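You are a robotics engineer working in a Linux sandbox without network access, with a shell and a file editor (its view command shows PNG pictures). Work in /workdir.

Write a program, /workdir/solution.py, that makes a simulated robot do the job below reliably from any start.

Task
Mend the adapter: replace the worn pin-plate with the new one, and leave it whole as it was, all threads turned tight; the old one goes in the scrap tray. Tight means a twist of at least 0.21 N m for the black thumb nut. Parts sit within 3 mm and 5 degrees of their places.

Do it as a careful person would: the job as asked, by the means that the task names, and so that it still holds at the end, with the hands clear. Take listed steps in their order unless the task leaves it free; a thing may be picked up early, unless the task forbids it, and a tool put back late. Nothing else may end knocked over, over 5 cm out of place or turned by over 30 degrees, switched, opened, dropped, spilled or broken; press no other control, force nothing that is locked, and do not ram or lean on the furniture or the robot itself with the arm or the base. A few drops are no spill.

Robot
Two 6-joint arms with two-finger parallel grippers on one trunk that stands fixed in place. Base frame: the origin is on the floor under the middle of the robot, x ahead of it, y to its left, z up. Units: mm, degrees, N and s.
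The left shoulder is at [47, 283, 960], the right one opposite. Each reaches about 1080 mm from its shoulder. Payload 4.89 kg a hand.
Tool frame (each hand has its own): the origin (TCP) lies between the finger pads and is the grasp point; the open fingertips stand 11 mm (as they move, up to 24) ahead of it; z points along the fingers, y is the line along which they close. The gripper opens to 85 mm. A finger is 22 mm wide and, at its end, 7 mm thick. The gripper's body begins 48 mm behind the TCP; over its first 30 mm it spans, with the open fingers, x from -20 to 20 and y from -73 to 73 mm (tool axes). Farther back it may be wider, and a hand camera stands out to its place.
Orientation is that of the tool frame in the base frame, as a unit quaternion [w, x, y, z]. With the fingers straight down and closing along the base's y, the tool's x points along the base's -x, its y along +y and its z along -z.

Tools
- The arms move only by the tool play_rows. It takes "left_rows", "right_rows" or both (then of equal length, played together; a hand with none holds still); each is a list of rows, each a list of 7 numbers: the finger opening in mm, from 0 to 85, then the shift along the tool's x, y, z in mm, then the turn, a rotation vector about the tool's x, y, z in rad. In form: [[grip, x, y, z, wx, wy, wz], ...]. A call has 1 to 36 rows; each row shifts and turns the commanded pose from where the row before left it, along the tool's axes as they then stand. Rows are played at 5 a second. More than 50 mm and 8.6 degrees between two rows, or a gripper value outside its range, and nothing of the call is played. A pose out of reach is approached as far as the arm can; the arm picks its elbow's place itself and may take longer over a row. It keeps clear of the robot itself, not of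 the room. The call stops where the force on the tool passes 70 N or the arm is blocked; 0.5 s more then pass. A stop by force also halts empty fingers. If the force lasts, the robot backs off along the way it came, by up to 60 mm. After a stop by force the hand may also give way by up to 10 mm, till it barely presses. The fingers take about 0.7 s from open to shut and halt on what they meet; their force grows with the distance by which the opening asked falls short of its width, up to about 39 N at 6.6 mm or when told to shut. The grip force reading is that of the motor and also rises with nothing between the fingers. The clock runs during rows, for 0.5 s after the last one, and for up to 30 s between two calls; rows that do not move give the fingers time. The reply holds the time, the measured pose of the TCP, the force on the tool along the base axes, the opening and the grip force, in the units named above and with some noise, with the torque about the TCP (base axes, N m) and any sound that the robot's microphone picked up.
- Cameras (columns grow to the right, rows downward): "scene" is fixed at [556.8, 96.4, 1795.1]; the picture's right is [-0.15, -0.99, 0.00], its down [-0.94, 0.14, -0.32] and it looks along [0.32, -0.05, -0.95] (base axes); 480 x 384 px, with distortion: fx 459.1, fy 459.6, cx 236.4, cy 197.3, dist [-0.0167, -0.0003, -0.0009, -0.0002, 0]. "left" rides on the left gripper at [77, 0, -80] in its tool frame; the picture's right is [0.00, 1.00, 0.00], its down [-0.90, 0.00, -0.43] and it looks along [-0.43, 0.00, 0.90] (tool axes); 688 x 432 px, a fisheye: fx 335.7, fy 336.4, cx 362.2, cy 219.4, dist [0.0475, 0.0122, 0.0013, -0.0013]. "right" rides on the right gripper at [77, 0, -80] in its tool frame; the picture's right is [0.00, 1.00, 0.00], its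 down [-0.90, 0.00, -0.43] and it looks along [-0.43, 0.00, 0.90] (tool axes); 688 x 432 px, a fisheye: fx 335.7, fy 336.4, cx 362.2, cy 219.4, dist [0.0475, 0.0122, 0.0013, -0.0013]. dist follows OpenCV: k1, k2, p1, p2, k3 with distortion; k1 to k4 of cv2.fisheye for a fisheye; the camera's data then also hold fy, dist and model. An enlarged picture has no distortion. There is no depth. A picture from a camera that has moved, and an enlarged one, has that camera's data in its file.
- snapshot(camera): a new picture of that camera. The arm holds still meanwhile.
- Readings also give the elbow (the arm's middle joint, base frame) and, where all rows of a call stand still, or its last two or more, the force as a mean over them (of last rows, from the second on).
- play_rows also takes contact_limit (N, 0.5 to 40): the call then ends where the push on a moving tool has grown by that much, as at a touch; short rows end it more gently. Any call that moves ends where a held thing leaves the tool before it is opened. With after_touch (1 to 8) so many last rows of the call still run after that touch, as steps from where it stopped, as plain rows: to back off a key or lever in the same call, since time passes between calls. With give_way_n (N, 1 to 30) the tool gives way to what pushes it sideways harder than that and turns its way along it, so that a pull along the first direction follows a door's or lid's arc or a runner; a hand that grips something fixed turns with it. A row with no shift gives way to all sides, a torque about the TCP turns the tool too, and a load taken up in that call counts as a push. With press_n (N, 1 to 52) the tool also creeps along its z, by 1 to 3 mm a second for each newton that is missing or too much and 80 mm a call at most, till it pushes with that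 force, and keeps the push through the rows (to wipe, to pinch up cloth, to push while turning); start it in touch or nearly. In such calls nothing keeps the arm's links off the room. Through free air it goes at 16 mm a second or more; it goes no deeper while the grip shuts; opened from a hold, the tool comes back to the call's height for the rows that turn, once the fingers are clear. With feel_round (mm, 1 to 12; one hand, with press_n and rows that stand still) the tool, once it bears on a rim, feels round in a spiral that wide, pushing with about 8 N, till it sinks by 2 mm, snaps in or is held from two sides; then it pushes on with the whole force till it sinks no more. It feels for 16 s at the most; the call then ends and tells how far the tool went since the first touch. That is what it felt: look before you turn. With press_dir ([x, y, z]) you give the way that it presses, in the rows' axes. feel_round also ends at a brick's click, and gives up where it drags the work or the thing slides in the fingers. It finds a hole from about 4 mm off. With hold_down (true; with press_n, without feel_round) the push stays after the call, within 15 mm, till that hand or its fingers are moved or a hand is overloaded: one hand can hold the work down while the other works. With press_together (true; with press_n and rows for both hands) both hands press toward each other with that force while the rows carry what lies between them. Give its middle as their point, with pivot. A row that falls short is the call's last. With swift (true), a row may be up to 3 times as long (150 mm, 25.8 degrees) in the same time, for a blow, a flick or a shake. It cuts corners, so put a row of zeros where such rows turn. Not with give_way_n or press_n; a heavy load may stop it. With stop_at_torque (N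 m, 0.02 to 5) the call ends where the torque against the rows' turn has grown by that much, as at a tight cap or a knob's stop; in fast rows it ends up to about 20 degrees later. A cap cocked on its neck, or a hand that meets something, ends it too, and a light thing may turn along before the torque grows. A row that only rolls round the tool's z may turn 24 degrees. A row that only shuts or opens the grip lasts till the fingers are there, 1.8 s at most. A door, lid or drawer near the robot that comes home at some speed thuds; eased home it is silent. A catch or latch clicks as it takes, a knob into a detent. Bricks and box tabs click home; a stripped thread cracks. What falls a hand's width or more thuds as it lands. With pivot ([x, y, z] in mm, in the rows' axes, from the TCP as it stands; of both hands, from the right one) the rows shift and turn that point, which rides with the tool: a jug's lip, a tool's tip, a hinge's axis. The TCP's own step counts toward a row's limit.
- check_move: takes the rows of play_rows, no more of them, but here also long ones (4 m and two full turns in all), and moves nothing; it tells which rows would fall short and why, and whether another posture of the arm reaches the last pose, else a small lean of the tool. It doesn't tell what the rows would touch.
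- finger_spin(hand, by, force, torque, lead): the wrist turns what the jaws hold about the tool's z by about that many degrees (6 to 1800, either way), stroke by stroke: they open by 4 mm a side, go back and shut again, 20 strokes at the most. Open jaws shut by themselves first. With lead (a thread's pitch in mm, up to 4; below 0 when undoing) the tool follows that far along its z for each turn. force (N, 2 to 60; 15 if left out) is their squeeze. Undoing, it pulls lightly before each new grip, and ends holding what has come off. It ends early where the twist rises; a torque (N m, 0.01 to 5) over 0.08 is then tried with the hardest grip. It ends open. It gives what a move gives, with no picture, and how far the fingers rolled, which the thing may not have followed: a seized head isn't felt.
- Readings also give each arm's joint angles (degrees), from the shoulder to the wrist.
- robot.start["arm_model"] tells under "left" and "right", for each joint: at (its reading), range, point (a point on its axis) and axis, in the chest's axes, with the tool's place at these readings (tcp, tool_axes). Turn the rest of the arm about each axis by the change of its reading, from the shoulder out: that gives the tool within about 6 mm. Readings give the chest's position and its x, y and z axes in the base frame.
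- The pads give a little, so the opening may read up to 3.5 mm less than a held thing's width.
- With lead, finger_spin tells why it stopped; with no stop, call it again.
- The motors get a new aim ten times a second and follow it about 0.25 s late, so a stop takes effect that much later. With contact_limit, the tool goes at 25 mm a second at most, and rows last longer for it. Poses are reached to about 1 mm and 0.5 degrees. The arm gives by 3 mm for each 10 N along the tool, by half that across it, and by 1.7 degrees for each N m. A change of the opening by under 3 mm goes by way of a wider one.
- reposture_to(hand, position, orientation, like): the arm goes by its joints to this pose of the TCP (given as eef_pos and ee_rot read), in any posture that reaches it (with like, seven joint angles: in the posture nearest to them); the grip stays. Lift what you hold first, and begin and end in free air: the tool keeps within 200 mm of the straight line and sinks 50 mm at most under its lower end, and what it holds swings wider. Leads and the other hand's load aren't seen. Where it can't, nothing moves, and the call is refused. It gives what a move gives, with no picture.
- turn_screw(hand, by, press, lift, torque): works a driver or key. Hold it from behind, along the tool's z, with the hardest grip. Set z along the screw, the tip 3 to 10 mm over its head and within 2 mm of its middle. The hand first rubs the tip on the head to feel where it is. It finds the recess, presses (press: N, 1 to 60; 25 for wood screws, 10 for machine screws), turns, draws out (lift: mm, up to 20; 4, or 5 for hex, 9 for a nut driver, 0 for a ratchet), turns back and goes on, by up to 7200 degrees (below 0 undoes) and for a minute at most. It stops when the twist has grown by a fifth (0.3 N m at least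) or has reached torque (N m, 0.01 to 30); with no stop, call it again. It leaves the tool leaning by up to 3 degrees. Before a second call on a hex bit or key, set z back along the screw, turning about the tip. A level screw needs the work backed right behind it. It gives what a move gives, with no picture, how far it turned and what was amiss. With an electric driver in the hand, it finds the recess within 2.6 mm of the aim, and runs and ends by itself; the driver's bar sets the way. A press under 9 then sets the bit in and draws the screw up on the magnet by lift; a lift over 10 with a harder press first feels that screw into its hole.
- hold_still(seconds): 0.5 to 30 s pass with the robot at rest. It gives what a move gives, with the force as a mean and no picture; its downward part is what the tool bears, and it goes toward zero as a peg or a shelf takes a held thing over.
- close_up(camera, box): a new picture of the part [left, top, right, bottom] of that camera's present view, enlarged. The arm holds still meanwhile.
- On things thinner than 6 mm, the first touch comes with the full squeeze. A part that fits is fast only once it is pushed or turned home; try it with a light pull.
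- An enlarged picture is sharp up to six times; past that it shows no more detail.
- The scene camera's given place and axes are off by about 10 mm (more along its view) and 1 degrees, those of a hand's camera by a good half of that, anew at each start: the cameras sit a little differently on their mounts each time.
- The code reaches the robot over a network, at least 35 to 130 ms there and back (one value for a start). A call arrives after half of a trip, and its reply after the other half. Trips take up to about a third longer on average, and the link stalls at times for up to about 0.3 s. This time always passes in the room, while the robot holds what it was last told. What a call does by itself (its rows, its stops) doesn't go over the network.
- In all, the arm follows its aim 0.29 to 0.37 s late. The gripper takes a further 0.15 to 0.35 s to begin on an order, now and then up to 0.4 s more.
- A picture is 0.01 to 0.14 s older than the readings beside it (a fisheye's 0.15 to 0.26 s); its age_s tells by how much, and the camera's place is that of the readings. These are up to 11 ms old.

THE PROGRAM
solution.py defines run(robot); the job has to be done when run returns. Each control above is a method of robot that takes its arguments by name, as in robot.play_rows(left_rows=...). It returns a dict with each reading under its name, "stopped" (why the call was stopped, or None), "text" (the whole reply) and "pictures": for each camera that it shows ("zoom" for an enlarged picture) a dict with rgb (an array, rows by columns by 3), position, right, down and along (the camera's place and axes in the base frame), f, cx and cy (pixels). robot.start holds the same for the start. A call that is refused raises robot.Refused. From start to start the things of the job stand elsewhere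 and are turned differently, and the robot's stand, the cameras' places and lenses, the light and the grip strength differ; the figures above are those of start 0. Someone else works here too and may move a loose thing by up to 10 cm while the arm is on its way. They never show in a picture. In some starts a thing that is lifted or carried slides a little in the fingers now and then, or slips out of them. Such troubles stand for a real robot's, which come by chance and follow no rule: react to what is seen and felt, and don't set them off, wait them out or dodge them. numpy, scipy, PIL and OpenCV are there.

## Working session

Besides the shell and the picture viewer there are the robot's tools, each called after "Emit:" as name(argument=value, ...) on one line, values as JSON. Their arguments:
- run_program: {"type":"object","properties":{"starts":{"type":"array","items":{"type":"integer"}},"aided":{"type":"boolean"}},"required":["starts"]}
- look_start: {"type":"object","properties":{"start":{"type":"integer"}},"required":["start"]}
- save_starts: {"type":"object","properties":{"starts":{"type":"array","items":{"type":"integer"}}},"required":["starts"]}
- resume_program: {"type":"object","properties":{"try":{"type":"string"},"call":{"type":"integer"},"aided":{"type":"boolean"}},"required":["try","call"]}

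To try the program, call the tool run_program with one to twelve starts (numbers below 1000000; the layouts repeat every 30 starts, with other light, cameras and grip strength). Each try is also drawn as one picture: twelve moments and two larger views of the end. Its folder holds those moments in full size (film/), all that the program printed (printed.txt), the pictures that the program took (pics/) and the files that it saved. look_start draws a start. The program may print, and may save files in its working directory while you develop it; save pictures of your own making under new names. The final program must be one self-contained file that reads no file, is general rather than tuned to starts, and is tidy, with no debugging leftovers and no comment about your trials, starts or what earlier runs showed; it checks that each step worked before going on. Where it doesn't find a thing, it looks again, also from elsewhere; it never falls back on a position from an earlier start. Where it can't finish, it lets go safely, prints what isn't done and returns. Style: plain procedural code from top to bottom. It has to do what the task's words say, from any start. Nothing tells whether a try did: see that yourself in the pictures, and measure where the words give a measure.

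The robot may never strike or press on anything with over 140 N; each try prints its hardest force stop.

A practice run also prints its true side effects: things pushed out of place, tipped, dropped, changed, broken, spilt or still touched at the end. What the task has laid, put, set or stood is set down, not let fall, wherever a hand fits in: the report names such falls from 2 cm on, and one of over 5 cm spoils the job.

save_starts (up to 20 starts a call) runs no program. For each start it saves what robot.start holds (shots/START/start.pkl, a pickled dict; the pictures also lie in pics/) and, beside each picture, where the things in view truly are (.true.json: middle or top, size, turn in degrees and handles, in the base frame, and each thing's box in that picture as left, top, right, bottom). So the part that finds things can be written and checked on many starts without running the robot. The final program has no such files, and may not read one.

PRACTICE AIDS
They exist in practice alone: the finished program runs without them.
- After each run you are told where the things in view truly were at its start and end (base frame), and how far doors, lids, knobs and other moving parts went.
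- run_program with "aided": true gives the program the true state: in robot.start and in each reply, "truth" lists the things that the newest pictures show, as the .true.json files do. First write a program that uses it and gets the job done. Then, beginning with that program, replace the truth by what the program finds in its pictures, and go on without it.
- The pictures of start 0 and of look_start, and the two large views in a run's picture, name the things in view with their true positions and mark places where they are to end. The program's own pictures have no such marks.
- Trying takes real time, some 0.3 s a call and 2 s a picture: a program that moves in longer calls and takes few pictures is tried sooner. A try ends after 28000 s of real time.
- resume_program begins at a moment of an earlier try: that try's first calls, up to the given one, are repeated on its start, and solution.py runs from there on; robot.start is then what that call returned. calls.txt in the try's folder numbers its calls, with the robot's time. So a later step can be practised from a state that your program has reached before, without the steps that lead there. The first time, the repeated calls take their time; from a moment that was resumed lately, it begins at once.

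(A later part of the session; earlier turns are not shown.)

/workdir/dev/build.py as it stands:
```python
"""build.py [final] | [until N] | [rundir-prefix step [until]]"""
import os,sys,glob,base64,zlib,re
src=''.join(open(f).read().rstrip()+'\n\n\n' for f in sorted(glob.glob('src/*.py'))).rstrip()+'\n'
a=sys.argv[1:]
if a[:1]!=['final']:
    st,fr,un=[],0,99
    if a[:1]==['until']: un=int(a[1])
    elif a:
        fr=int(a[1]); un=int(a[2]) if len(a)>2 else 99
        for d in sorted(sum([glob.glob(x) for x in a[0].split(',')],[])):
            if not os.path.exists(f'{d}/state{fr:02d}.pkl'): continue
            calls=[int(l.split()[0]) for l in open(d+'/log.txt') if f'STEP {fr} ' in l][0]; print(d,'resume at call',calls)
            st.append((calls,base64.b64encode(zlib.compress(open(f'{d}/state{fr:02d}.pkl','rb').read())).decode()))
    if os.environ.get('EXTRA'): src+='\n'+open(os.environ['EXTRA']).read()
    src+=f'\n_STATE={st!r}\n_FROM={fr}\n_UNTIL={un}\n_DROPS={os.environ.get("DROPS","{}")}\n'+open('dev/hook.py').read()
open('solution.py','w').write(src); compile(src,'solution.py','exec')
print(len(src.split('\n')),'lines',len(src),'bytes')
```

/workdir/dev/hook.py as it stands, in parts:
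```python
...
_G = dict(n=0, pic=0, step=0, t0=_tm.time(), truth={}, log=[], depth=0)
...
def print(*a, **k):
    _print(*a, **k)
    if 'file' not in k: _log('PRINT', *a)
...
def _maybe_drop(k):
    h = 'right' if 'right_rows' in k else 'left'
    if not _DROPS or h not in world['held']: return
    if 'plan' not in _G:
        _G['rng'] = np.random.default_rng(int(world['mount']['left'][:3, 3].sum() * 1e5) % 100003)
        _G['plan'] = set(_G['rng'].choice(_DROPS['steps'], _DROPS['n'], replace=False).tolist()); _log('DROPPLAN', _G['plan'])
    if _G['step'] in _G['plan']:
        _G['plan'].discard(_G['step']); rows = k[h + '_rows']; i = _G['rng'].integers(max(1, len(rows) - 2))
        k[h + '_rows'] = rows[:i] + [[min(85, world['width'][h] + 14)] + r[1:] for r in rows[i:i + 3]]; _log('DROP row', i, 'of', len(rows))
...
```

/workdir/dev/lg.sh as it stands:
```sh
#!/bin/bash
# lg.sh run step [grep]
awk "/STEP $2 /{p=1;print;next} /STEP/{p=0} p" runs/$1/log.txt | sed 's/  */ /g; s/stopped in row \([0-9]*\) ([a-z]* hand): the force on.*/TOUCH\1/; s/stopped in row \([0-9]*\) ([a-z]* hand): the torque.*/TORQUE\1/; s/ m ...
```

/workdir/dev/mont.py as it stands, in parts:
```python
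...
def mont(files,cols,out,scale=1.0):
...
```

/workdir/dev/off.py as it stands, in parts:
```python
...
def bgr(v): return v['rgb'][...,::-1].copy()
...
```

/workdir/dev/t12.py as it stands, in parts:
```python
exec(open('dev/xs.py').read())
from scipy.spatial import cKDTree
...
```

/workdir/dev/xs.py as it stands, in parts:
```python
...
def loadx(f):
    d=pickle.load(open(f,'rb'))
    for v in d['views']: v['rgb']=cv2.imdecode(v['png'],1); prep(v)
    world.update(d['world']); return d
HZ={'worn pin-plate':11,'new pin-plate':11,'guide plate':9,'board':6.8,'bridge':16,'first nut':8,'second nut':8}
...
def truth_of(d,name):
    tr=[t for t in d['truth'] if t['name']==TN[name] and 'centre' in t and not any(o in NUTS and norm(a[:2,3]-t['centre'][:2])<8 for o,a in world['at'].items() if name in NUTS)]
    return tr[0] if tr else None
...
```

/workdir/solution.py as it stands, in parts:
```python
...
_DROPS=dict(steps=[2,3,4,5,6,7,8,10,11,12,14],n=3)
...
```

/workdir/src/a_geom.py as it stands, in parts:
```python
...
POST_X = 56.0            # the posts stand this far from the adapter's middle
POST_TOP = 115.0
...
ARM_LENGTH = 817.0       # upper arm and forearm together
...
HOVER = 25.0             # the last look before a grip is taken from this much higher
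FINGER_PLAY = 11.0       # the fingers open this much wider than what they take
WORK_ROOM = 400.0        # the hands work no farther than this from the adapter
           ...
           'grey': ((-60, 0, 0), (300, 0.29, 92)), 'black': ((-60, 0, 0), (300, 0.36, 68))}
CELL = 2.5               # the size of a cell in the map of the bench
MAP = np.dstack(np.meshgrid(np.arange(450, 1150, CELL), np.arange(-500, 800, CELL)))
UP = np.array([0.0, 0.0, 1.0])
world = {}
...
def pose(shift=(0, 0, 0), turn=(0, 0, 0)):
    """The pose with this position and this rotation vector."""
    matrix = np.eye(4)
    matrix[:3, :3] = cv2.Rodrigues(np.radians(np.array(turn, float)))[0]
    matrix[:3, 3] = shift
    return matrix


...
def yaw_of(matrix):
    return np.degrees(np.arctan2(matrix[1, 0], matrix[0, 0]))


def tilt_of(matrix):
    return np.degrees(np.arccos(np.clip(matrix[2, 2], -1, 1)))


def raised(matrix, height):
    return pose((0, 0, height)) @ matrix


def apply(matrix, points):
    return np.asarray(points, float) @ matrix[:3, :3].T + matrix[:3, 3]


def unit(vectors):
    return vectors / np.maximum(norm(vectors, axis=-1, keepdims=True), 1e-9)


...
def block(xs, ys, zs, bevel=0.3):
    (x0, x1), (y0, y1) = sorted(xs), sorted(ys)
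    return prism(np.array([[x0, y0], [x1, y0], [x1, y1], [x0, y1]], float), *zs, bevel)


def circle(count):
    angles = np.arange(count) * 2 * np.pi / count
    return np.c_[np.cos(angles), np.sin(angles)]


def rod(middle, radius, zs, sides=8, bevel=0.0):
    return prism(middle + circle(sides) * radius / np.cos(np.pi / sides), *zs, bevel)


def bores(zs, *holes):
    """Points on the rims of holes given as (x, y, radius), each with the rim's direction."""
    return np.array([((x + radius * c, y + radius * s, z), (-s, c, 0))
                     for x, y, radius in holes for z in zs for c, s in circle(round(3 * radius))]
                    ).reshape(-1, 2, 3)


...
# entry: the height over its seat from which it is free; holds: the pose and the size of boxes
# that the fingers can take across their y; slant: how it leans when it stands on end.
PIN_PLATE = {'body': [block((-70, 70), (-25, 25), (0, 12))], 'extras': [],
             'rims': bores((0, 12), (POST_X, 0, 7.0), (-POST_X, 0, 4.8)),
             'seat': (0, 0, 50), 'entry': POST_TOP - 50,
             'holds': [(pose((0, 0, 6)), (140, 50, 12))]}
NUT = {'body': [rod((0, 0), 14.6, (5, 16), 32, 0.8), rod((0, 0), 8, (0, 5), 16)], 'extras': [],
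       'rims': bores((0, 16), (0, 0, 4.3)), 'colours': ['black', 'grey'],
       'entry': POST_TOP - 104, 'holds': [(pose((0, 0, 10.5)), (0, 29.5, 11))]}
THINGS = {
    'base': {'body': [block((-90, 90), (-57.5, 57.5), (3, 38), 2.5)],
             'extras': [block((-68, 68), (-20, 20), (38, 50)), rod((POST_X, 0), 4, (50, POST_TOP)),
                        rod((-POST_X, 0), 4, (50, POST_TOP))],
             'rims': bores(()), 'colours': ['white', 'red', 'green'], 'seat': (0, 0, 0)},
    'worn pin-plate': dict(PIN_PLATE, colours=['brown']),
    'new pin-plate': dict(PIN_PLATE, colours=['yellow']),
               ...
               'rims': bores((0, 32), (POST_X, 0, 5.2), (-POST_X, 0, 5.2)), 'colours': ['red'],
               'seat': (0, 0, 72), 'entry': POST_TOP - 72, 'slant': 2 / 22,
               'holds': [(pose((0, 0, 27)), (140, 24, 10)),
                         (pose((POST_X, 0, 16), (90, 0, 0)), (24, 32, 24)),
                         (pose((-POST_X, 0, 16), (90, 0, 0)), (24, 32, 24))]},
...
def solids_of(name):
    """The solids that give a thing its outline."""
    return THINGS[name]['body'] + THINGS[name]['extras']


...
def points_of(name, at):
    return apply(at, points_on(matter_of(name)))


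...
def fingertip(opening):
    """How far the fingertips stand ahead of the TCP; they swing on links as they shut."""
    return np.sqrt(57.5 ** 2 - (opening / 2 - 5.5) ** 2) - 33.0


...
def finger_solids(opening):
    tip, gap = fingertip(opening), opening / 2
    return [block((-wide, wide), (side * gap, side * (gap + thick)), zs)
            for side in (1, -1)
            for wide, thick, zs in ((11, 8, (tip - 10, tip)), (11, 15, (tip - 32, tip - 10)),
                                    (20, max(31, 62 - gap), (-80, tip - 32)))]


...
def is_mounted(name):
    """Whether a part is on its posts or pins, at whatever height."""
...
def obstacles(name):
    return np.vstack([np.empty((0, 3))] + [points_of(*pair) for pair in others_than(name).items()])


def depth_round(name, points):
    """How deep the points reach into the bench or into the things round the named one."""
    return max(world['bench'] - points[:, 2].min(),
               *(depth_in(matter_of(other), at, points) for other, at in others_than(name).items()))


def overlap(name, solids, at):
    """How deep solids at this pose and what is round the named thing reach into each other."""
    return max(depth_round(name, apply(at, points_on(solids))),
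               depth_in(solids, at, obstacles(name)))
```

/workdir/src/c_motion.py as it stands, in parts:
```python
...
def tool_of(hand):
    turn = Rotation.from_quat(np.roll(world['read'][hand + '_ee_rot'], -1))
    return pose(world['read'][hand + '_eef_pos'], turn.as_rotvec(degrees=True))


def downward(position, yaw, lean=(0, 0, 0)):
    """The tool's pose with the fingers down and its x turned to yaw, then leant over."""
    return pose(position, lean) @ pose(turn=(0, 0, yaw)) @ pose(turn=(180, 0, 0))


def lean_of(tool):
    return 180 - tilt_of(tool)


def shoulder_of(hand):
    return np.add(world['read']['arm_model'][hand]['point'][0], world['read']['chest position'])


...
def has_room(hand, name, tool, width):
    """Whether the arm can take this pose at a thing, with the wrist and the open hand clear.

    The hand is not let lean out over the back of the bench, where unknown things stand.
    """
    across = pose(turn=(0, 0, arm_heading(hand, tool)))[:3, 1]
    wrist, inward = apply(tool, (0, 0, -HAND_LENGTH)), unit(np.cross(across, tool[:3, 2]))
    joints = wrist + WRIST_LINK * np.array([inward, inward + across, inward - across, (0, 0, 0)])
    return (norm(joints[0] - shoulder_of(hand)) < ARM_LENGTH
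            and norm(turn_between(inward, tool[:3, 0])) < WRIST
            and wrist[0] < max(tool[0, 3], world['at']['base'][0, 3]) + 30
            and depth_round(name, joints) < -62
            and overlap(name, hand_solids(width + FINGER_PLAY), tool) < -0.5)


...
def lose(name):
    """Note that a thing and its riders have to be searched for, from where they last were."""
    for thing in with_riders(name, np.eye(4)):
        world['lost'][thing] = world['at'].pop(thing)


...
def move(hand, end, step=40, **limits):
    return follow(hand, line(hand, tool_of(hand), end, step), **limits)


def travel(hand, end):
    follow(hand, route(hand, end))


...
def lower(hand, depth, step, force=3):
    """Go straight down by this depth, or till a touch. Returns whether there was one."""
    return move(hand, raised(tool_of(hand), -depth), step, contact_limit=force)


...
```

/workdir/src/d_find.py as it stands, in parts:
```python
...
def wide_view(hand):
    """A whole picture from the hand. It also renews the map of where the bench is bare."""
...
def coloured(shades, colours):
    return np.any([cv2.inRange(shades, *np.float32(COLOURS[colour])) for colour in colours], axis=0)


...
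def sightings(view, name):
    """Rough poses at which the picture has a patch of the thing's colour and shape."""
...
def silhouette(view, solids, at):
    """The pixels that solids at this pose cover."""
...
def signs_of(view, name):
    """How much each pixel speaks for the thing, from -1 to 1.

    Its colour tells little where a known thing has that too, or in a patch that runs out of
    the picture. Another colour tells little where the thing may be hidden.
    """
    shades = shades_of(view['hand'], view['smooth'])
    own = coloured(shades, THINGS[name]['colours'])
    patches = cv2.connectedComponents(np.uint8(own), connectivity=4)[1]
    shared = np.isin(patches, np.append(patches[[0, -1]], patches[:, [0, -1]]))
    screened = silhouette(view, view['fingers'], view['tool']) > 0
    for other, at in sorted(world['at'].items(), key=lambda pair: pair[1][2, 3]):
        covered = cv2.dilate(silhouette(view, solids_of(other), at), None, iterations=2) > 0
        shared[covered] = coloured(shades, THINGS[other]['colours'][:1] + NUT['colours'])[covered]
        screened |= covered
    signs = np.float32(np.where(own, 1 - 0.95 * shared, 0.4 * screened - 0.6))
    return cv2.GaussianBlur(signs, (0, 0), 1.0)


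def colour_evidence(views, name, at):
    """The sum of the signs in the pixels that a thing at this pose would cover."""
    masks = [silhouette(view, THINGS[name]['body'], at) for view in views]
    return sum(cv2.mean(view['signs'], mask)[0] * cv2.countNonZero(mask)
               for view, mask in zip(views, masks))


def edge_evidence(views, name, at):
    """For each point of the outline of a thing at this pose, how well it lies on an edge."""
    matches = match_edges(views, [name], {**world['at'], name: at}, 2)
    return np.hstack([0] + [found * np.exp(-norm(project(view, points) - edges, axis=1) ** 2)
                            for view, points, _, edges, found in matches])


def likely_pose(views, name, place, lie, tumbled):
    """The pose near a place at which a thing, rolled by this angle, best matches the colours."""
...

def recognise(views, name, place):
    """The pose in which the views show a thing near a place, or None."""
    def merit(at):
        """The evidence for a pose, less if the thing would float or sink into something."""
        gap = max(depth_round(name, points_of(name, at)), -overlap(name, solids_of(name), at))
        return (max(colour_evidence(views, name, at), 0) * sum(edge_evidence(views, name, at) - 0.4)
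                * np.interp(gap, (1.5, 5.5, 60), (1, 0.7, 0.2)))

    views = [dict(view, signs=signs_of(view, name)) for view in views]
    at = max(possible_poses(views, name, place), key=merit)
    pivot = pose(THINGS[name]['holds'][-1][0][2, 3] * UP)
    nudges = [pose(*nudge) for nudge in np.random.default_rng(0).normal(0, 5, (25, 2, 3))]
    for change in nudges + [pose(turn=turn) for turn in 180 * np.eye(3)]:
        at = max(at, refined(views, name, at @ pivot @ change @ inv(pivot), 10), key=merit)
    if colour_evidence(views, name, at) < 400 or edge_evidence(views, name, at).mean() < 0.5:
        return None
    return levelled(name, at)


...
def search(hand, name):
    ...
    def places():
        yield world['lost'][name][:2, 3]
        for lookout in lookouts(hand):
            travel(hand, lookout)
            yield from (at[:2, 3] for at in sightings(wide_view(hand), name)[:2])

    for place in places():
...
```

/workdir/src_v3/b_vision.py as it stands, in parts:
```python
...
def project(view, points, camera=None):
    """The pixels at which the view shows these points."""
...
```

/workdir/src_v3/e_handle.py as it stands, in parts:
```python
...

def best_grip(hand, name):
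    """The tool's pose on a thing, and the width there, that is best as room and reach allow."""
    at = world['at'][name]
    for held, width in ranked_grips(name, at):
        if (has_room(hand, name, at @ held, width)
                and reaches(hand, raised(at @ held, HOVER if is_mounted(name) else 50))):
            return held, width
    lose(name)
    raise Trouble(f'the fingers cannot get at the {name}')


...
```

View /workdir/dev/m1.png

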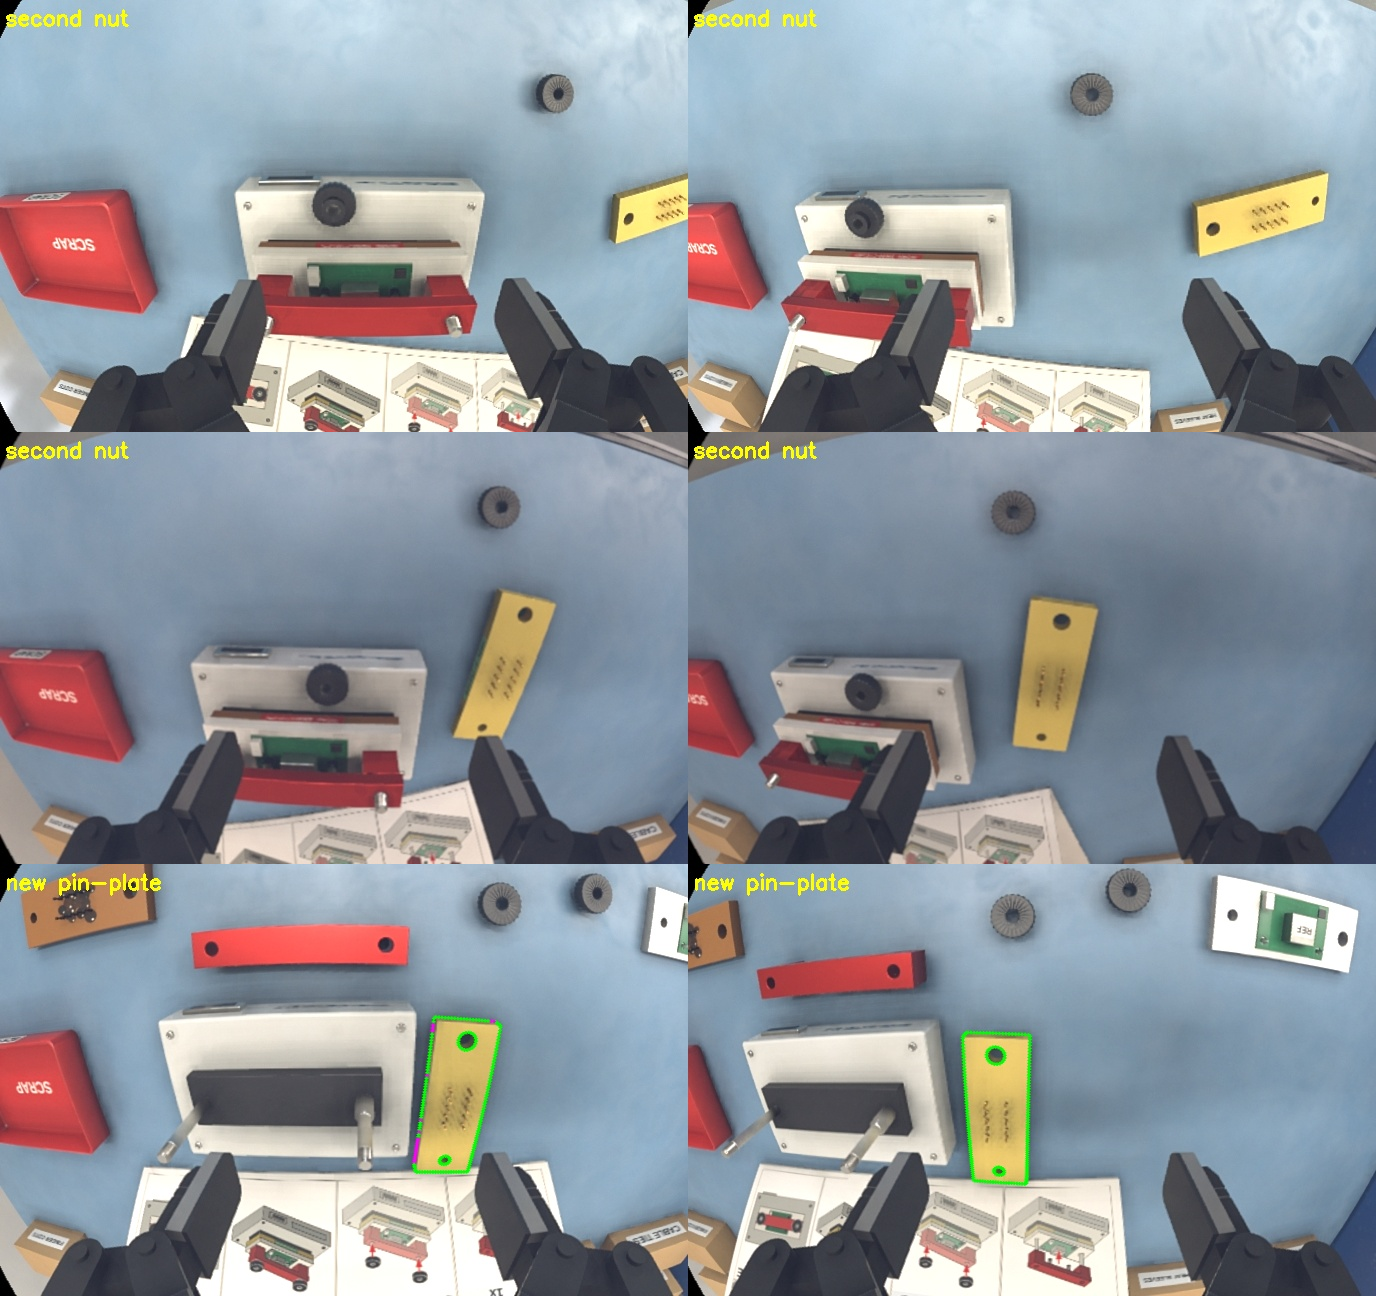

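```bash
cd /workdir; cat > dev/ed.py <<'E'
def sub(f,a,b):
    f={'a':'src/a_geom.py','b':'src/b_vision.py','c':'src/c_motion.py','d':'src/d_find.py','e':'src/e_handle.py','f':'src/f_job.py'}.get(f,f)
    s=open(f).read(); assert s.count(a)==1,(f,a,s.count(a)); open(f,'w').write(s.replace(a,b))
E
python - <<'E'
exec(open('dev/ed.py').read())
sub('a',"""# that the fingers can take across their y; slant: how it leans when it stands on end.
""","""# that the fingers can take across their y; slant: how it leans when it stands on end;
# dark: where it is black.
PIN_BLOCK = block((-68, 68), (-20, 20), (38, 50))
""")
sub('a',"""             'extras': [block((-68, 68), (-20, 20), (38, 50)), rod((POST_X, 0), 4, (50, POST_TOP)),
                        rod((-POST_X, 0), 4, (50, POST_TOP))],
             'rims': bores(()), 'colours': ['white', 'red', 'green'], 'seat': (0, 0, 0)},
    'worn pin-plate': dict(PIN_PLATE, colours=['brown']),""","""             'extras': [PIN_BLOCK] + [rod((x, 0), 4, (50, POST_TOP)) for x in (POST_X, -POST_X)],
             'rims': bores(()), 'colours': ['white', 'red', 'green'], 'dark': [PIN_BLOCK],
             'seat': (0, 0, 0)},
    'worn pin-plate': dict(PIN_PLATE, colours=['brown'], dark=[rod((0, 0), 18, (12, 22))]),""")
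sub('a',"""'colours': ['black', 'grey'],
       'entry': POST_TOP - 104, 'holds'""","""'colours': DARK, 'dark': [rod((0, 0), 15, (0, 16))],
       'entry': POST_TOP - 104, 'holds'""")
sub('a',"""CELL = 2.5 ""","""DARK = ['black', 'grey']
CELL = 2.5 """)
sub('a',"""(11, 15, (tip - 32, tip - 10)),
                                    (20, max(31, 62 - gap), (-80, tip - 32)))]""","""(11, 15, (tip - 27, tip - 10)),
                                    (20, max(31, 62 - gap), (-80, tip - 27)))]""")
sub('d',"""        covered = cv2.dilate(silhouette(view, solids_of(other), at), None, iterations=2) > 0
        shared[covered] = coloured(shades, THINGS[other]['colours'][:1] + NUT['colours'])[covered]
""","""        covered, dark = (cv2.dilate(silhouette(view, solids, at), None, iterations=2) > 0
                         for solids in (solids_of(other), THINGS[other].get('dark', [])))
        shared[covered] = coloured(shades, THINGS[other]['colours'][:1])[covered]
        shared |= dark & coloured(shades, DARK)
""")
sub('d',"""            yield from (at[:2, 3] for at in sightings(wide_view(hand), name)[:2])
""","""            for at in sightings(wide_view(hand), name):
                if np.all(np.abs(at - world['at']['base'])[:2, 3] < (250, WORK_ROOM + 80)):
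                    yield at[:2, 3]
""")
sub('d',"""    def merit(at):
        \"\"\"The evidence for a pose, less if the thing would float or sink into something.\"\"\"
        gap = max(depth_round(name, points_of(name, at)), -overlap(name, solids_of(name), at))
        return (max(colour_evidence(views, name, at), 0) * sum(edge_evidence(views, name, at) - 0.4)
                * np.interp(gap, (1.5, 5.5, 60), (1, 0.7, 0.2)))
""","""    def merit(at):
        return (max(colour_evidence(views, name, at), 0) * sum(edge_evidence(views, name, at) - 0.4)
                * np.interp(unrest(name, at), (1.5, 5.5, 60), (1, 0.7, 0.2)))
""")
sub('d',"""    if colour_evidence(views, name, at) < 400 or edge_evidence(views, name, at).mean() < 0.5:
        return None
""","""    if (colour_evidence(views, name, at) < 400 or edge_evidence(views, name, at).mean() < 0.5
            or unrest(name, at) > 20):
        return None
""")
sub('d',"""def recognise(""",'''def unrest(name, at):
    """How far a thing at this pose would float, or sink into what is round it."""
    return max(depth_round(name, points_of(name, at)), -overlap(name, solids_of(name), at))


def recognise(''')
sub('c',"""    The hand is not let lean out over the back of the bench, where unknown things stand.
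""","""    A leaning hand needs reach to spare, as it travels higher. It is not let lean out over the
    back of the bench, where unknown things stand.
""")
sub('c',"norm(joints[0] - shoulder_of(hand)) < ARM_LENGTH","norm(joints[0] + 3 * lean_of(tool) * UP - shoulder_of(hand)) < ARM_LENGTH")
sub('e',"""def best_grip(""",'''def drag_free(hand, name):
    """Put the shut fingers on a thing and draw it a little away from what stands next to it."""
    points, near = points_of(name, world['at'][name]), obstacles(name)
    middle = (world['at'][name] @ THINGS[name]['holds'][0][0])[:3, 3]
    gaps = (middle - near[near[:, 2] > points[:, 2].min() + 5]) * (1, 1, 0)
    away = unit(gaps[norm(gaps, axis=1).argmin()])
    for yaw in (180, 150, 210, 120, 240, 90, 270):
        tool = downward(middle + (fingertip(0) + 6) * UP, yaw)
        if has_room(hand, name, tool, 1 - FINGER_PLAY):
            world['grip'][hand] = 1
            travel(hand, raised(tool, HOVER))
            if lower(hand, HOVER + 5, 2):
                move(hand, pose(14 * away) @ tool_of(hand), 2, press_n=3)
            move(hand, raised(tool_of(hand), HOVER), 10)
            return


def best_grip(''')
sub('e',"""            return held, width
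    lose(name)""","""            return held, width
    if not is_mounted(name):
        drag_free(hand, name)
    lose(name)""")
E
cat > dev/t13.py <<'E'
exec(open('dev/xs.py').read())
for f in sys.argv[1:]:
    d=loadx(f); name=d['name']; t=time.time(); at=recognise(d['views'],name,d['place']); tr=truth_of(d,name)
    s='None'
    if at is not None:
        W=[dict(v,signs=signs_of(v,name)) for v in d['views']]
        s='%s yaw %.0f tilt %.0f e %.2f col %.0f'%(apply(at,(0,0,HZ[name])).round(0),yaw_of(at),tilt_of(at),edge_evidence(W,name,at).mean(),colour_evidence(W,name,at))
    print(f[5:],name,s,'| true',tr and (tr['centre'],tr['yaw'],tr['tilt']),'%.0fs'%(time.time()-t),flush=True)
E
export OMP_NUM_THREADS=1 OPENBLAS_NUM_THREADS=1
(python dev/t13.py runs/016_start8/x009.pkl runs/016_start8/x011.pkl runs/016_start19/x009.pkl runs/016_start12/x009.pkl runs/016_start15/x036.pkl runs/016_start21/x009.pkl runs/016_start21/x041.pkl runs/016_start7/x032.pkl > /tmp/a0.txt 2>&1 &
python dev/t13.py $(for c in 12/007 12/010 12/018 13/010 13/014 15/007 6/010 6/016 7/043 7/055 7/091 8/007 8/010 8/020; do echo runs/015_start${c%/*}/x${c#*/}.pkl; done) > /tmp/a1.txt 2>&1; wait); cat /tmp/a0.txt /tmp/a1.txt
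```

```text
016_start8/x009.pkl second nut [785.  87. 787.] yaw 144 tilt 180 e 0.73 col 4880 | true ([785.0, 88.0, 786.0], 127.0, 180) 7s
016_start8/x011.pkl second nut None | true ([785.0, 88.0, 786.0], 127.0, 180) 5s
016_start19/x009.pkl second nut [834. 173. 787.] yaw -81 tilt 0 e 0.64 col 4231 | true ([835.0, 174.0, 786.0], 13.0, 0) 7s
016_start12/x009.pkl second nut None | true ([734.0, 131.0, 748.0], -76.0, 0) 7s
016_start15/x036.pkl second nut None | true ([748.0, 209.0, 748.0], -159.0, 0) 7s
016_start21/x009.pkl second nut [801. 123. 748.] yaw 167 tilt 0 e 0.63 col 3185 | true ([802.0, 124.0, 748.0], -54.0, 0) 7s
016_start21/x041.pkl second nut [715. 333. 756.] yaw 102 tilt 90 e 0.62 col 2445 | true ([715.0, 334.0, 755.0], -76.0, 90) 7s
016_start7/x032.pkl second nut [760. 183. 748.] yaw 52 tilt 0 e 0.69 col 2010 | true ([761.0, 184.0, 748.0], 132.0, 0) 7s
015_start12/x007.pkl first nut None | true ([747.0, 219.0, 748.0], -97.0, 0) 6s
015_start12/x010.pkl first nut None | true ([747.0, 219.0, 748.0], -97.0, 0) 7s
015_start12/x018.pkl first nut [665. 169. 749.] yaw -37 tilt 0 e 0.78 col 2519 | true ([666.0, 169.0, 748.0], 132.0, 0) 7s
015_start13/x010.pkl second nut [739. 339. 748.] yaw 141 tilt 0 e 0.77 col 2458 | true ([739.0, 340.0, 748.0], -123.0, 0) 7s
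015_start13/x014.pkl second nut [738. 339. 749.] yaw -102 tilt 0 e 0.76 col 2441 | true ([739.0, 340.0, 748.0], -123.0, 0) 7s
015_start15/x007.pkl first nut None | true ([772.0, 210.0, 756.0], 104.0, 133) 7s
015_start6/x010.pkl second nut [746.  50. 747.] yaw -164 tilt 180 e 0.67 col 2788 | true ([747.0, 50.0, 748.0], -175.0, 180) 8s
015_start6/x016.pkl second nut None | true ([695.0, 293.0, 755.0], 0.0, 90) 7s
015_start7/x043.pkl first nut [717. 204. 749.] yaw -45 tilt 180 e 0.75 col 2143 | true ([718.0, 204.0, 748.0], 146.0, 180) 8s
015_start7/x055.pkl first nut [715. 311. 749.] yaw -13 tilt 180 e 0.73 col 1680 | true ([715.0, 311.0, 748.0], 83.0, 180) 8s
015_start7/x091.pkl first nut [706. 257. 749.] yaw -68 tilt 180 e 0.76 col 1760 | true None 7s
015_start8/x007.pkl first nut [712. 247. 749.] yaw 10 tilt 0 e 0.78 col 2812 | true ([712.0, 248.0, 748.0], -158.0, 0) 8s
015_start8/x010.pkl first nut [712. 247. 749.] yaw 96 tilt 0 e 0.78 col 2838 | true ([712.0, 248.0, 748.0], -158.0, 0) 8s
015_start8/x020.pkl first nut [704. 154. 749.] yaw 149 tilt 0 e 0.78 col 2968 | true ([705.0, 154.0, 748.0], 77.0, 0) 7s
```

```bash
cd /workdir; cat > dev/t14.py <<'E'
exec(open('dev/xs.py').read())
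I=[]
for f in sys.argv[1:]:
    d=loadx(f); name=d['name']; V=[dict(v,signs=signs_of(v,name)) for v in d['views']]
    G=[likely_pose(V,name,d['place'],lie,False) for lie in (0,90,180,270)]; print([g[:3,3].round() for g in G])
    for v in V[:3:2]:
        im=bgr(v); im[...,2]=np.where(v['signs']>0.3,255,im[...,2])
        for g in G: cv2.circle(im,tuple(project(v,g[None,:3,3])[0].astype(int).tolist()),6,(0,255,0),2)
        I.append(im)
mont(I,2,'dev/m1.png')
E
python dev/t14.py runs/016_start12/x009.pkl runs/016_start15/x036.pkl runs/015_start6/x016.pkl
```

```text
[array([773., 122., 867.]), array([763., 122., 874.]), array([773., 123., 888.]), array([771., 133., 877.])]
[array([802., 137., 833.]), array([793., 141., 842.]), array([802., 137., 854.]), array([793., 141., 841.])]
[array([791., 134., 809.]), array([781., 145., 823.]), array([787., 135., 832.]), array([856., 120., 790.])]
```

View /workdir/dev/m1.png

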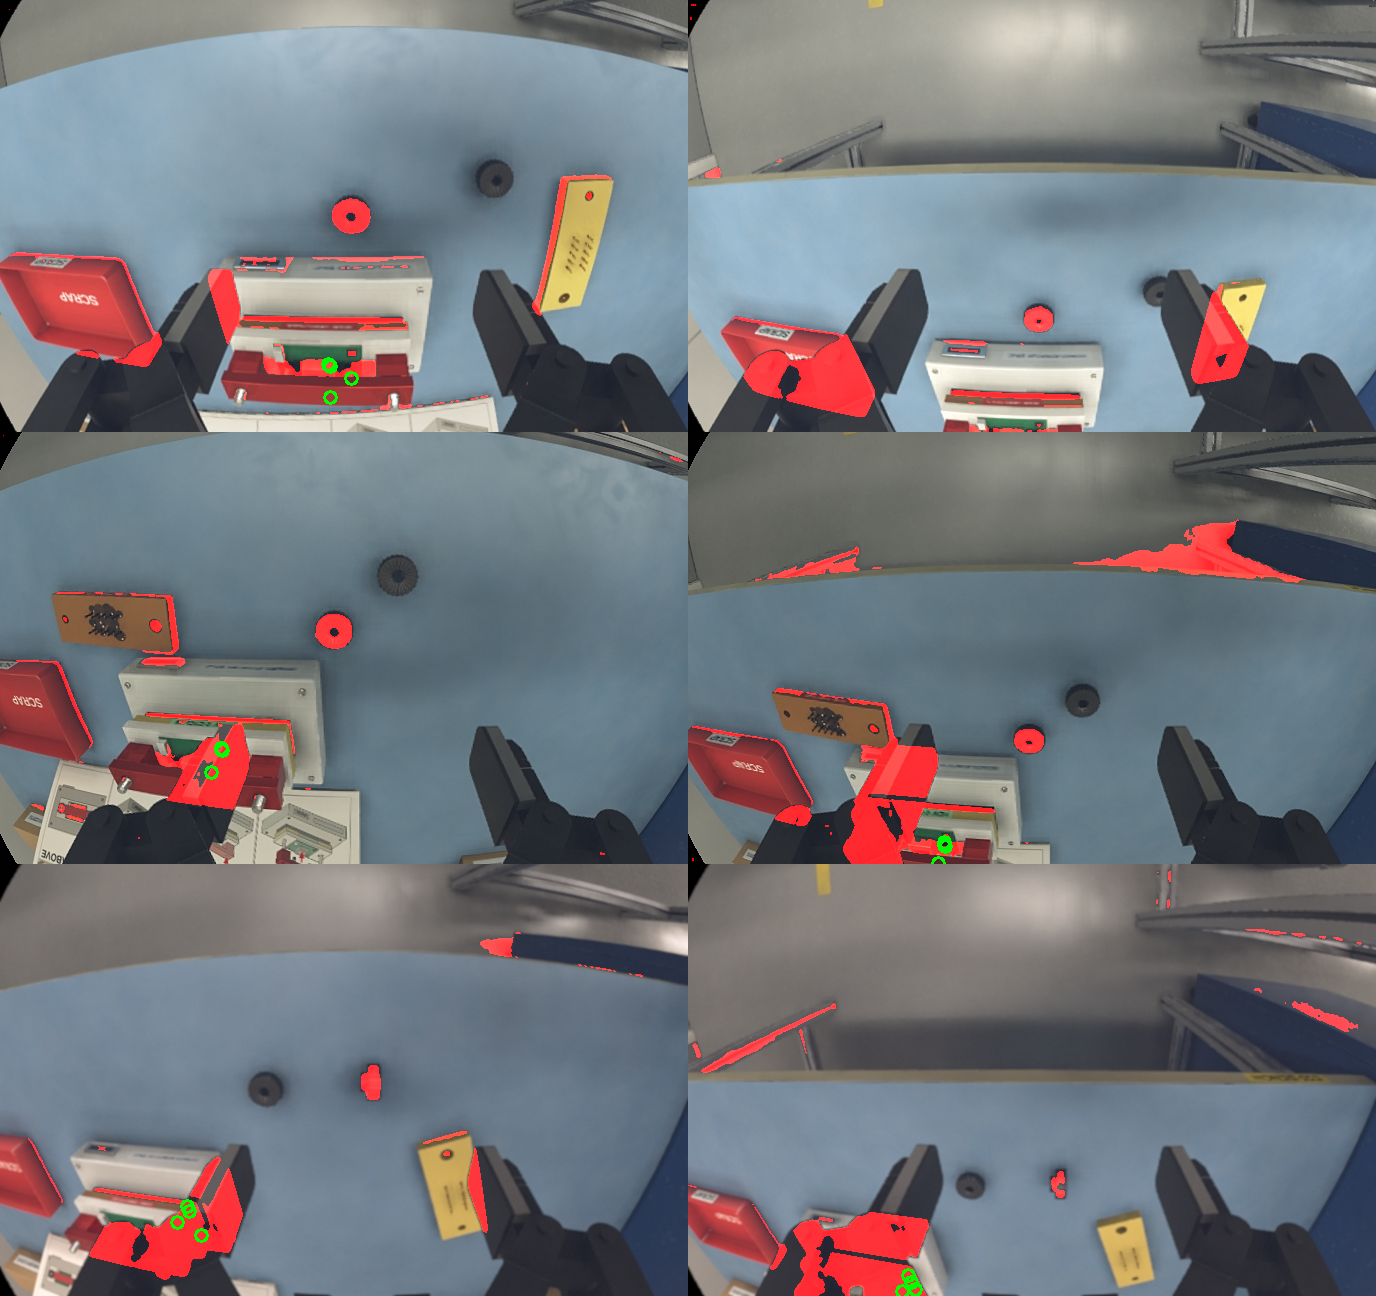

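```bash
cd /workdir; python - <<'E'
exec(open('dev/ed.py').read())
sub('d',"""    screened = silhouette(view, view['fingers'], view['tool']) > 0
""","""    screened = fingers = silhouette(view, view['fingers'], view['tool']) > 0
""")
sub('d',"""        shared |= dark & coloured(shades, DARK)
        screened |= covered
""","""        shared |= (dark | fingers) & coloured(shades, DARK)
        screened = screened | covered
""")
sub('a',"""'entry': POST_TOP - 72, 'slant': 2 / 22,
""","""'entry': POST_TOP - 72, 'slant': 2 / 22,
               'dark': [block((-44, 44), (-12, 12), (0, 22))],
""")
E
export OMP_NUM_THREADS=1 OPENBLAS_NUM_THREADS=1
(python dev/t13.py runs/016_start8/x009.pkl runs/016_start8/x011.pkl runs/016_start19/x009.pkl runs/016_start12/x009.pkl runs/016_start15/x036.pkl runs/016_start21/x009.pkl runs/016_start21/x041.pkl runs/016_start7/x032.pkl > /tmp/a0.txt 2>&1 &
python dev/t13.py $(for c in 12/007 12/010 12/018 13/010 13/014 15/007 6/010 6/016 7/043 7/055 7/091 8/007 8/010 8/020; do echo runs/015_start${c%/*}/x${c#*/}.pkl; done) > /tmp/a1.txt 2>&1; wait); cat /tmp/a0.txt /tmp/a1.txt
```

```text
016_start8/x009.pkl second nut [784.  87. 787.] yaw -37 tilt 180 e 0.73 col 4873 | true ([785.0, 88.0, 786.0], 127.0, 180) 7s
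016_start8/x011.pkl second nut None | true ([785.0, 88.0, 786.0], 127.0, 180) 4s
016_start19/x009.pkl second nut [834. 173. 786.] yaw 45 tilt 0 e 0.64 col 4230 | true ([835.0, 174.0, 786.0], 13.0, 0) 7s
016_start12/x009.pkl second nut [734. 131. 749.] yaw 147 tilt 0 e 0.79 col 2432 | true ([734.0, 131.0, 748.0], -76.0, 0) 7s
016_start15/x036.pkl second nut [748. 208. 748.] yaw 155 tilt 0 e 0.83 col 2382 | true ([748.0, 209.0, 748.0], -159.0, 0) 7s
016_start21/x009.pkl second nut [801. 122. 748.] yaw -70 tilt 0 e 0.63 col 3188 | true ([802.0, 124.0, 748.0], -54.0, 0) 7s
016_start21/x041.pkl second nut [715. 333. 755.] yaw 103 tilt 90 e 0.62 col 2452 | true ([715.0, 334.0, 755.0], -76.0, 90) 7s
016_start7/x032.pkl second nut [760. 183. 748.] yaw -63 tilt 0 e 0.70 col 2016 | true ([761.0, 184.0, 748.0], 132.0, 0) 7s
015_start12/x007.pkl first nut [747. 219. 748.] yaw 112 tilt 0 e 0.78 col 2442 | true ([747.0, 219.0, 748.0], -97.0, 0) 7s
015_start12/x010.pkl first nut [747. 219. 748.] yaw 159 tilt 0 e 0.79 col 2604 | true ([747.0, 219.0, 748.0], -97.0, 0) 7s
015_start12/x018.pkl first nut [665. 169. 749.] yaw 37 tilt 0 e 0.76 col 2520 | true ([666.0, 169.0, 748.0], 132.0, 0) 7s
015_start13/x010.pkl second nut [739. 339. 748.] yaw 112 tilt 0 e 0.76 col 2468 | true ([739.0, 340.0, 748.0], -123.0, 0) 7s
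015_start13/x014.pkl second nut [738. 339. 749.] yaw -125 tilt 0 e 0.76 col 2437 | true ([739.0, 340.0, 748.0], -123.0, 0) 8s
015_start15/x007.pkl first nut [771. 210. 757.] yaw 137 tilt 133 e 0.76 col 2141 | true ([772.0, 210.0, 756.0], 104.0, 133) 7s
015_start6/x010.pkl second nut [746.  50. 747.] yaw 105 tilt 180 e 0.68 col 2789 | true ([747.0, 50.0, 748.0], -175.0, 180) 7s
015_start6/x016.pkl second nut [695. 293. 755.] yaw -179 tilt 90 e 0.69 col 924 | true ([695.0, 293.0, 755.0], 0.0, 90) 7s
015_start7/x043.pkl first nut [717. 204. 749.] yaw -65 tilt 180 e 0.74 col 2138 | true ([718.0, 204.0, 748.0], 146.0, 180) 7s
015_start7/x055.pkl first nut [715. 311. 749.] yaw -13 tilt 180 e 0.73 col 1680 | true ([715.0, 311.0, 748.0], 83.0, 180) 7s
015_start7/x091.pkl first nut [706. 257. 749.] yaw 101 tilt 180 e 0.77 col 1756 | true None 7s
015_start8/x007.pkl first nut [712. 247. 749.] yaw -162 tilt 0 e 0.77 col 2799 | true ([712.0, 248.0, 748.0], -158.0, 0) 7s
015_start8/x010.pkl first nut [712. 247. 749.] yaw 96 tilt 0 e 0.77 col 2844 | true ([712.0, 248.0, 748.0], -158.0, 0) 7s
015_start8/x020.pkl first nut [705. 154. 748.] yaw -130 tilt 0 e 0.79 col 2984 | true ([705.0, 154.0, 748.0], 77.0, 0) 7s
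```

```bash
cd /workdir; python - <<'E'
exec(open('dev/ed.py').read())
sub('dev/hook.py',"i = _G['rng'].integers(max(1, len(rows) - 2))","i = _DROPS.get('row', _G['rng'].integers(max(1, len(rows) - 2)))")
E
DROPS='dict(steps=[14],n=1,row=10)' python dev/build.py runs/016_start15 14
```

```text
runs/016_start15 resume at call 412
1607 lines 84486 bytes
```

Emit:
resume_program(try="016_start15", call=412, aided=true)

```text
start 15: the program ran to its end; ended at 1138 s after 120 calls; force stops 0; side effects: none; picture: runs/017_start15/film.png
truly, at the start (base frame, mm): pin-plate middle [866.0, 326.0, 751.0], turned -106.0 degrees; white guide plate middle [835.0, 105.0, 811.0], turned -90.0 degrees; green reference board middle [835.0, 105.0, 819.0], turned -90.0 degrees; red hold-down bridge middle [835.0, 105.0, 828.0], turned -90.0 degrees; black thumb nut middle [835.0, 161.0, 852.0], turned -90.0 degrees; black thumb nut middle [835.0, 49.0, 852.0], turned -90.0 degrees; worn pin-plate middle [835.0, 105.0, 801.0], turned -90.0 degrees; scrap tray top [845.0, -205.0, 744.0], turned -90.0 degrees; scrap tray middle [845.0, -205.0, 757.0], turned -90.0 degrees; white weighing cup middle [360.0, 710.0, 930.0], turned 0.0 degrees
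truly, at the end (base frame, mm): pin-plate middle [835.0, 105.0, 801.0], turned -89.0 degrees; white guide plate middle [835.0, 105.0, 811.0], turned -90.0 degrees; green reference board middle [835.0, 105.0, 819.0], turned -90.0 degrees; red hold-down bridge middle [835.0, 104.0, 828.0], turned -90.0 degrees; black thumb nut middle [835.0, 161.0, 852.0], turned -52.0 degrees; black thumb nut middle [835.0, 49.0, 852.0], turned -34.0 degrees; worn pin-plate middle [852.0, -205.0, 755.0], turned -92.0 degrees; scrap tray top [851.0, -207.0, 744.0], turned -93.0 degrees; white weighing cup middle [360.0, 710.0, 930.0], turned 0.0 degrees
Trying again: the worn pin-plate has slipped out of the fingers.
Trying again: the fingers cannot get at the worn pin-plate.
Trying again: the fingers cannot get at the worn pin-plate.
Trying again: the fingers cannot get at the worn pin-plate.
Trying again: the fingers cannot get at the worn pin-plate.
The adapter is mended and tight, and the worn pin-plate is in the scrap tray.
```

```bash
cd /workdir; bash dev/lg.sh 017_start15 14 'drag|EXAM|PRINT|lower|DROP|FIT' 190 | sed -n '/DROP row/,$p'
```

```text
 435 926.5 DROP row 10 of 20
 437 931.2 PRINT Trying again: the worn pin-plate has slipped out of the fingers.
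 449 947.6 EXAMINE 004 worn pin-plate [ 806.81 -131.63] True [766.99 -90.18 762.58] yaw 73 tilt 47 e 0.81 ([764.0 -89.0 765.0] -107.0 45) 9s
 450 961.3 travel drag_free r 13 [768.5 -90.4 820.2] [180. 0.5 -0.3] q 15.0 F [-0.2 0.4 0.5] Mz 0.0 w 0.1
 451 963.8 lower r 18 [768.3 -89.9 807.1] [180. 0.3 -0.3] q 15.0 F [-0.8 0.8 0.6] Mz -0.01 w 0.1 TOUCH9
 452 966.5 drag_free r 10 [757.5 -82.5 804.1] [180. 0.3 -0.3] q 15.8 F [0.4 -1.6 2.8] Mz -0.05 w 0.1
 453 968.2 drag_free r 5 [758.3 -81.4 828.0] [180. 0.3 -0.5] q 15.9 F [0.2 0.5 0.3] Mz -0.01 w 0.1
 453 968.2 PRINT Trying again: the fingers cannot get at the worn pin-plate.
 465 983.6 EXAMINE 005 worn pin-plate [771.19 -91.46] True [767.21 -89.15 762.8 ] yaw 73 tilt 47 e 0.89 ([765.0 -88.0 765.0] -107.0 45) 9s
 466 996.9 travel drag_free r 12 [766.5 -87.7 818.4] [180. 0.1 -0.1] q 15.2 F [-0.6 -0.4 -1.0] Mz -0.01 w 0.0
 467 999.5 lower r 18 [766.0 -89.6 804.1] [180. 0.1 -0. ] q 15.1 F [0.4 0.1 1.2] Mz 0.01 w 0.0 TOUCH10
 468 1002.3 drag_free r 10 [755.7 -79.9 800.4] [180. 0.1 -0.1] q 16.0 F [0.1 -0.1 -0.6] Mz 0.01 w 0.0
 469 1004.0 drag_free r 5 [756.5 -80.5 825.1] [180. 0.1 -0.1] q 16.0 F [0.6 -0.1 0.5] Mz -0.01 w 0.0
 469 1004.0 PRINT Trying again: the fingers cannot get at the worn pin-plate.
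 481 1019.3 EXAMINE 006 worn pin-plate [771.38 -90.43] True [769.07 -88.8 761.56] yaw 73 tilt 41 e 0.86 ([766.0 -88.0 764.0] -107.0 40) 8s
 482 1031.9 travel drag_free r 12 [769.4 -89.6 816.7] [180. -0.2 -0.1] q 15.2 F [-0.1 0.8 -0.1] Mz -0.02 w 0.0
 483 1034.6 lower r 18 [768.9 -88.9 802.2] [180. -0.2 -0.1] q 15.3 F [0.7 -0.7 0.8] Mz -0.02 w 0.0 TOUCH10
 484 1037.4 drag_free r 10 [759.0 -78.9 800.1] [180. -0.2 0. ] q 16.2 F [-0.3 -0.2 -1.6] Mz 0.04 w 0.0
 485 1039.1 drag_free r 5 [759.1 -79.1 825.1] [180. -0.2 -0.1] q 16.2 F [-0.7 0.3 -0.1] Mz -0.04 w 0.0
 485 1039.1 PRINT Trying again: the fingers cannot get at the worn pin-plate.
 497 1054.8 EXAMINE 007 worn pin-plate [772.81 -89.96] True [770.73 -89.52 759.53] yaw 73 tilt 34 e 0.77 ([769.0 -88.0 763.0] -107.0 34) 9s
 498 1068.3 travel drag_free r 12 [772.7 -91.3 815.1] [180. 0.2 -0.2] q 14.9 F [0.2 -0.3 -0.1] Mz 0.0 w 0.1
 499 1071.0 lower r 18 [772.2 -91.4 800.0] [180. 0.2 -0.2] q 14.9 F [0.0 0.1 0.1] Mz 0.0 w 0.1 TOUCH10
 500 1073.7 drag_free r 10 [762.3 -81.3 788.4] [180. 0.2 -0.2] q 15.8 F [0.1 -0.5 0.3] Mz 0.02 w 0.1
 501 1075.5 drag_free r 5 [762.4 -81.4 813.4] [180. 0.2 -0.2] q 15.8 F [0.9 -0.9 0.1] Mz -0.01 w 0.1
 501 1075.5 PRINT Trying again: the fingers cannot get at the worn pin-plate.
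 513 1091.0 EXAMINE 008 worn pin-plate [773.91 -90.5 ] True [771.93 -89.99 747.08] yaw 72 tilt 0 e 0.87 ([773.0 -90.0 751.0] -108.0 0) 9s
 516 1105.8 FIT 009 adopt worn pin-plate 0.97 2 [772.71 -90.2 741.08 0. -0. 72.04] d [ 0.04 -0.81 0. 0. -0. 0.16] ([773.0 -90.0 751.0] -108.0 0)
 521 1115.4 lower r 5 [785.1 -52.0 771.5] [252.2 -0.3 -0. ] q -54.7 F [0.7 -0.2 -1.2] Mz 0.0 w 49.7
 523 1119.5 FIT 010 adopt scrap tray 0.92 1 [ 849.11 -205.74 739.76 0. 0. 88.18] d [ 0.64 -2.7 0. 0. 0. -1.65] ([851.0 -207.0 757.0] -93.0 0)
 524 1119.5 FIT 011 measure_held worn pin-plate 0.95 1 [ 843.51 -208.35 785.41 0.43 0.03 89.44] d [-0.54 0.51 -0.58 -0.01 -0.3 -0.25] ([844.0 -207.0 796.0] -90.0 0)
 526 1124.4 lower r 11 [852.0 -163.6 775.3] [268.5 -0.6 -0.1] q -79.7 F [-0.4 0.1 -1.2] Mz 0.01 w 49.7
 527 1127.3 lower r 23 [852.9 -164.8 767.8] [268.5 -0.7 -0.2] q -79.8 F [-0.3 -0.6 0.7] Mz -0.02 w 49.7 TOUCH11
 531 1132.6 FIT 012 adopt worn pin-plate 0.97 2 [ 851.61 -205.08 743.76 0. 0. 88.29] d [ 0.74 -2.47 0. 0. 0. 0.12] ([852.0 -205.0 755.0] -92.0 0)
 532 1137.8 PRINT The adapter is mended and tight and the worn pin-plate is in the scrap tray.
```

```bash
cd /workdir; DROPS='dict(steps=[2,3,4,5,6,7,8,10,11,12,14],n=3)' python dev/build.py
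```

```text
1607 lines 72056 bytes
```

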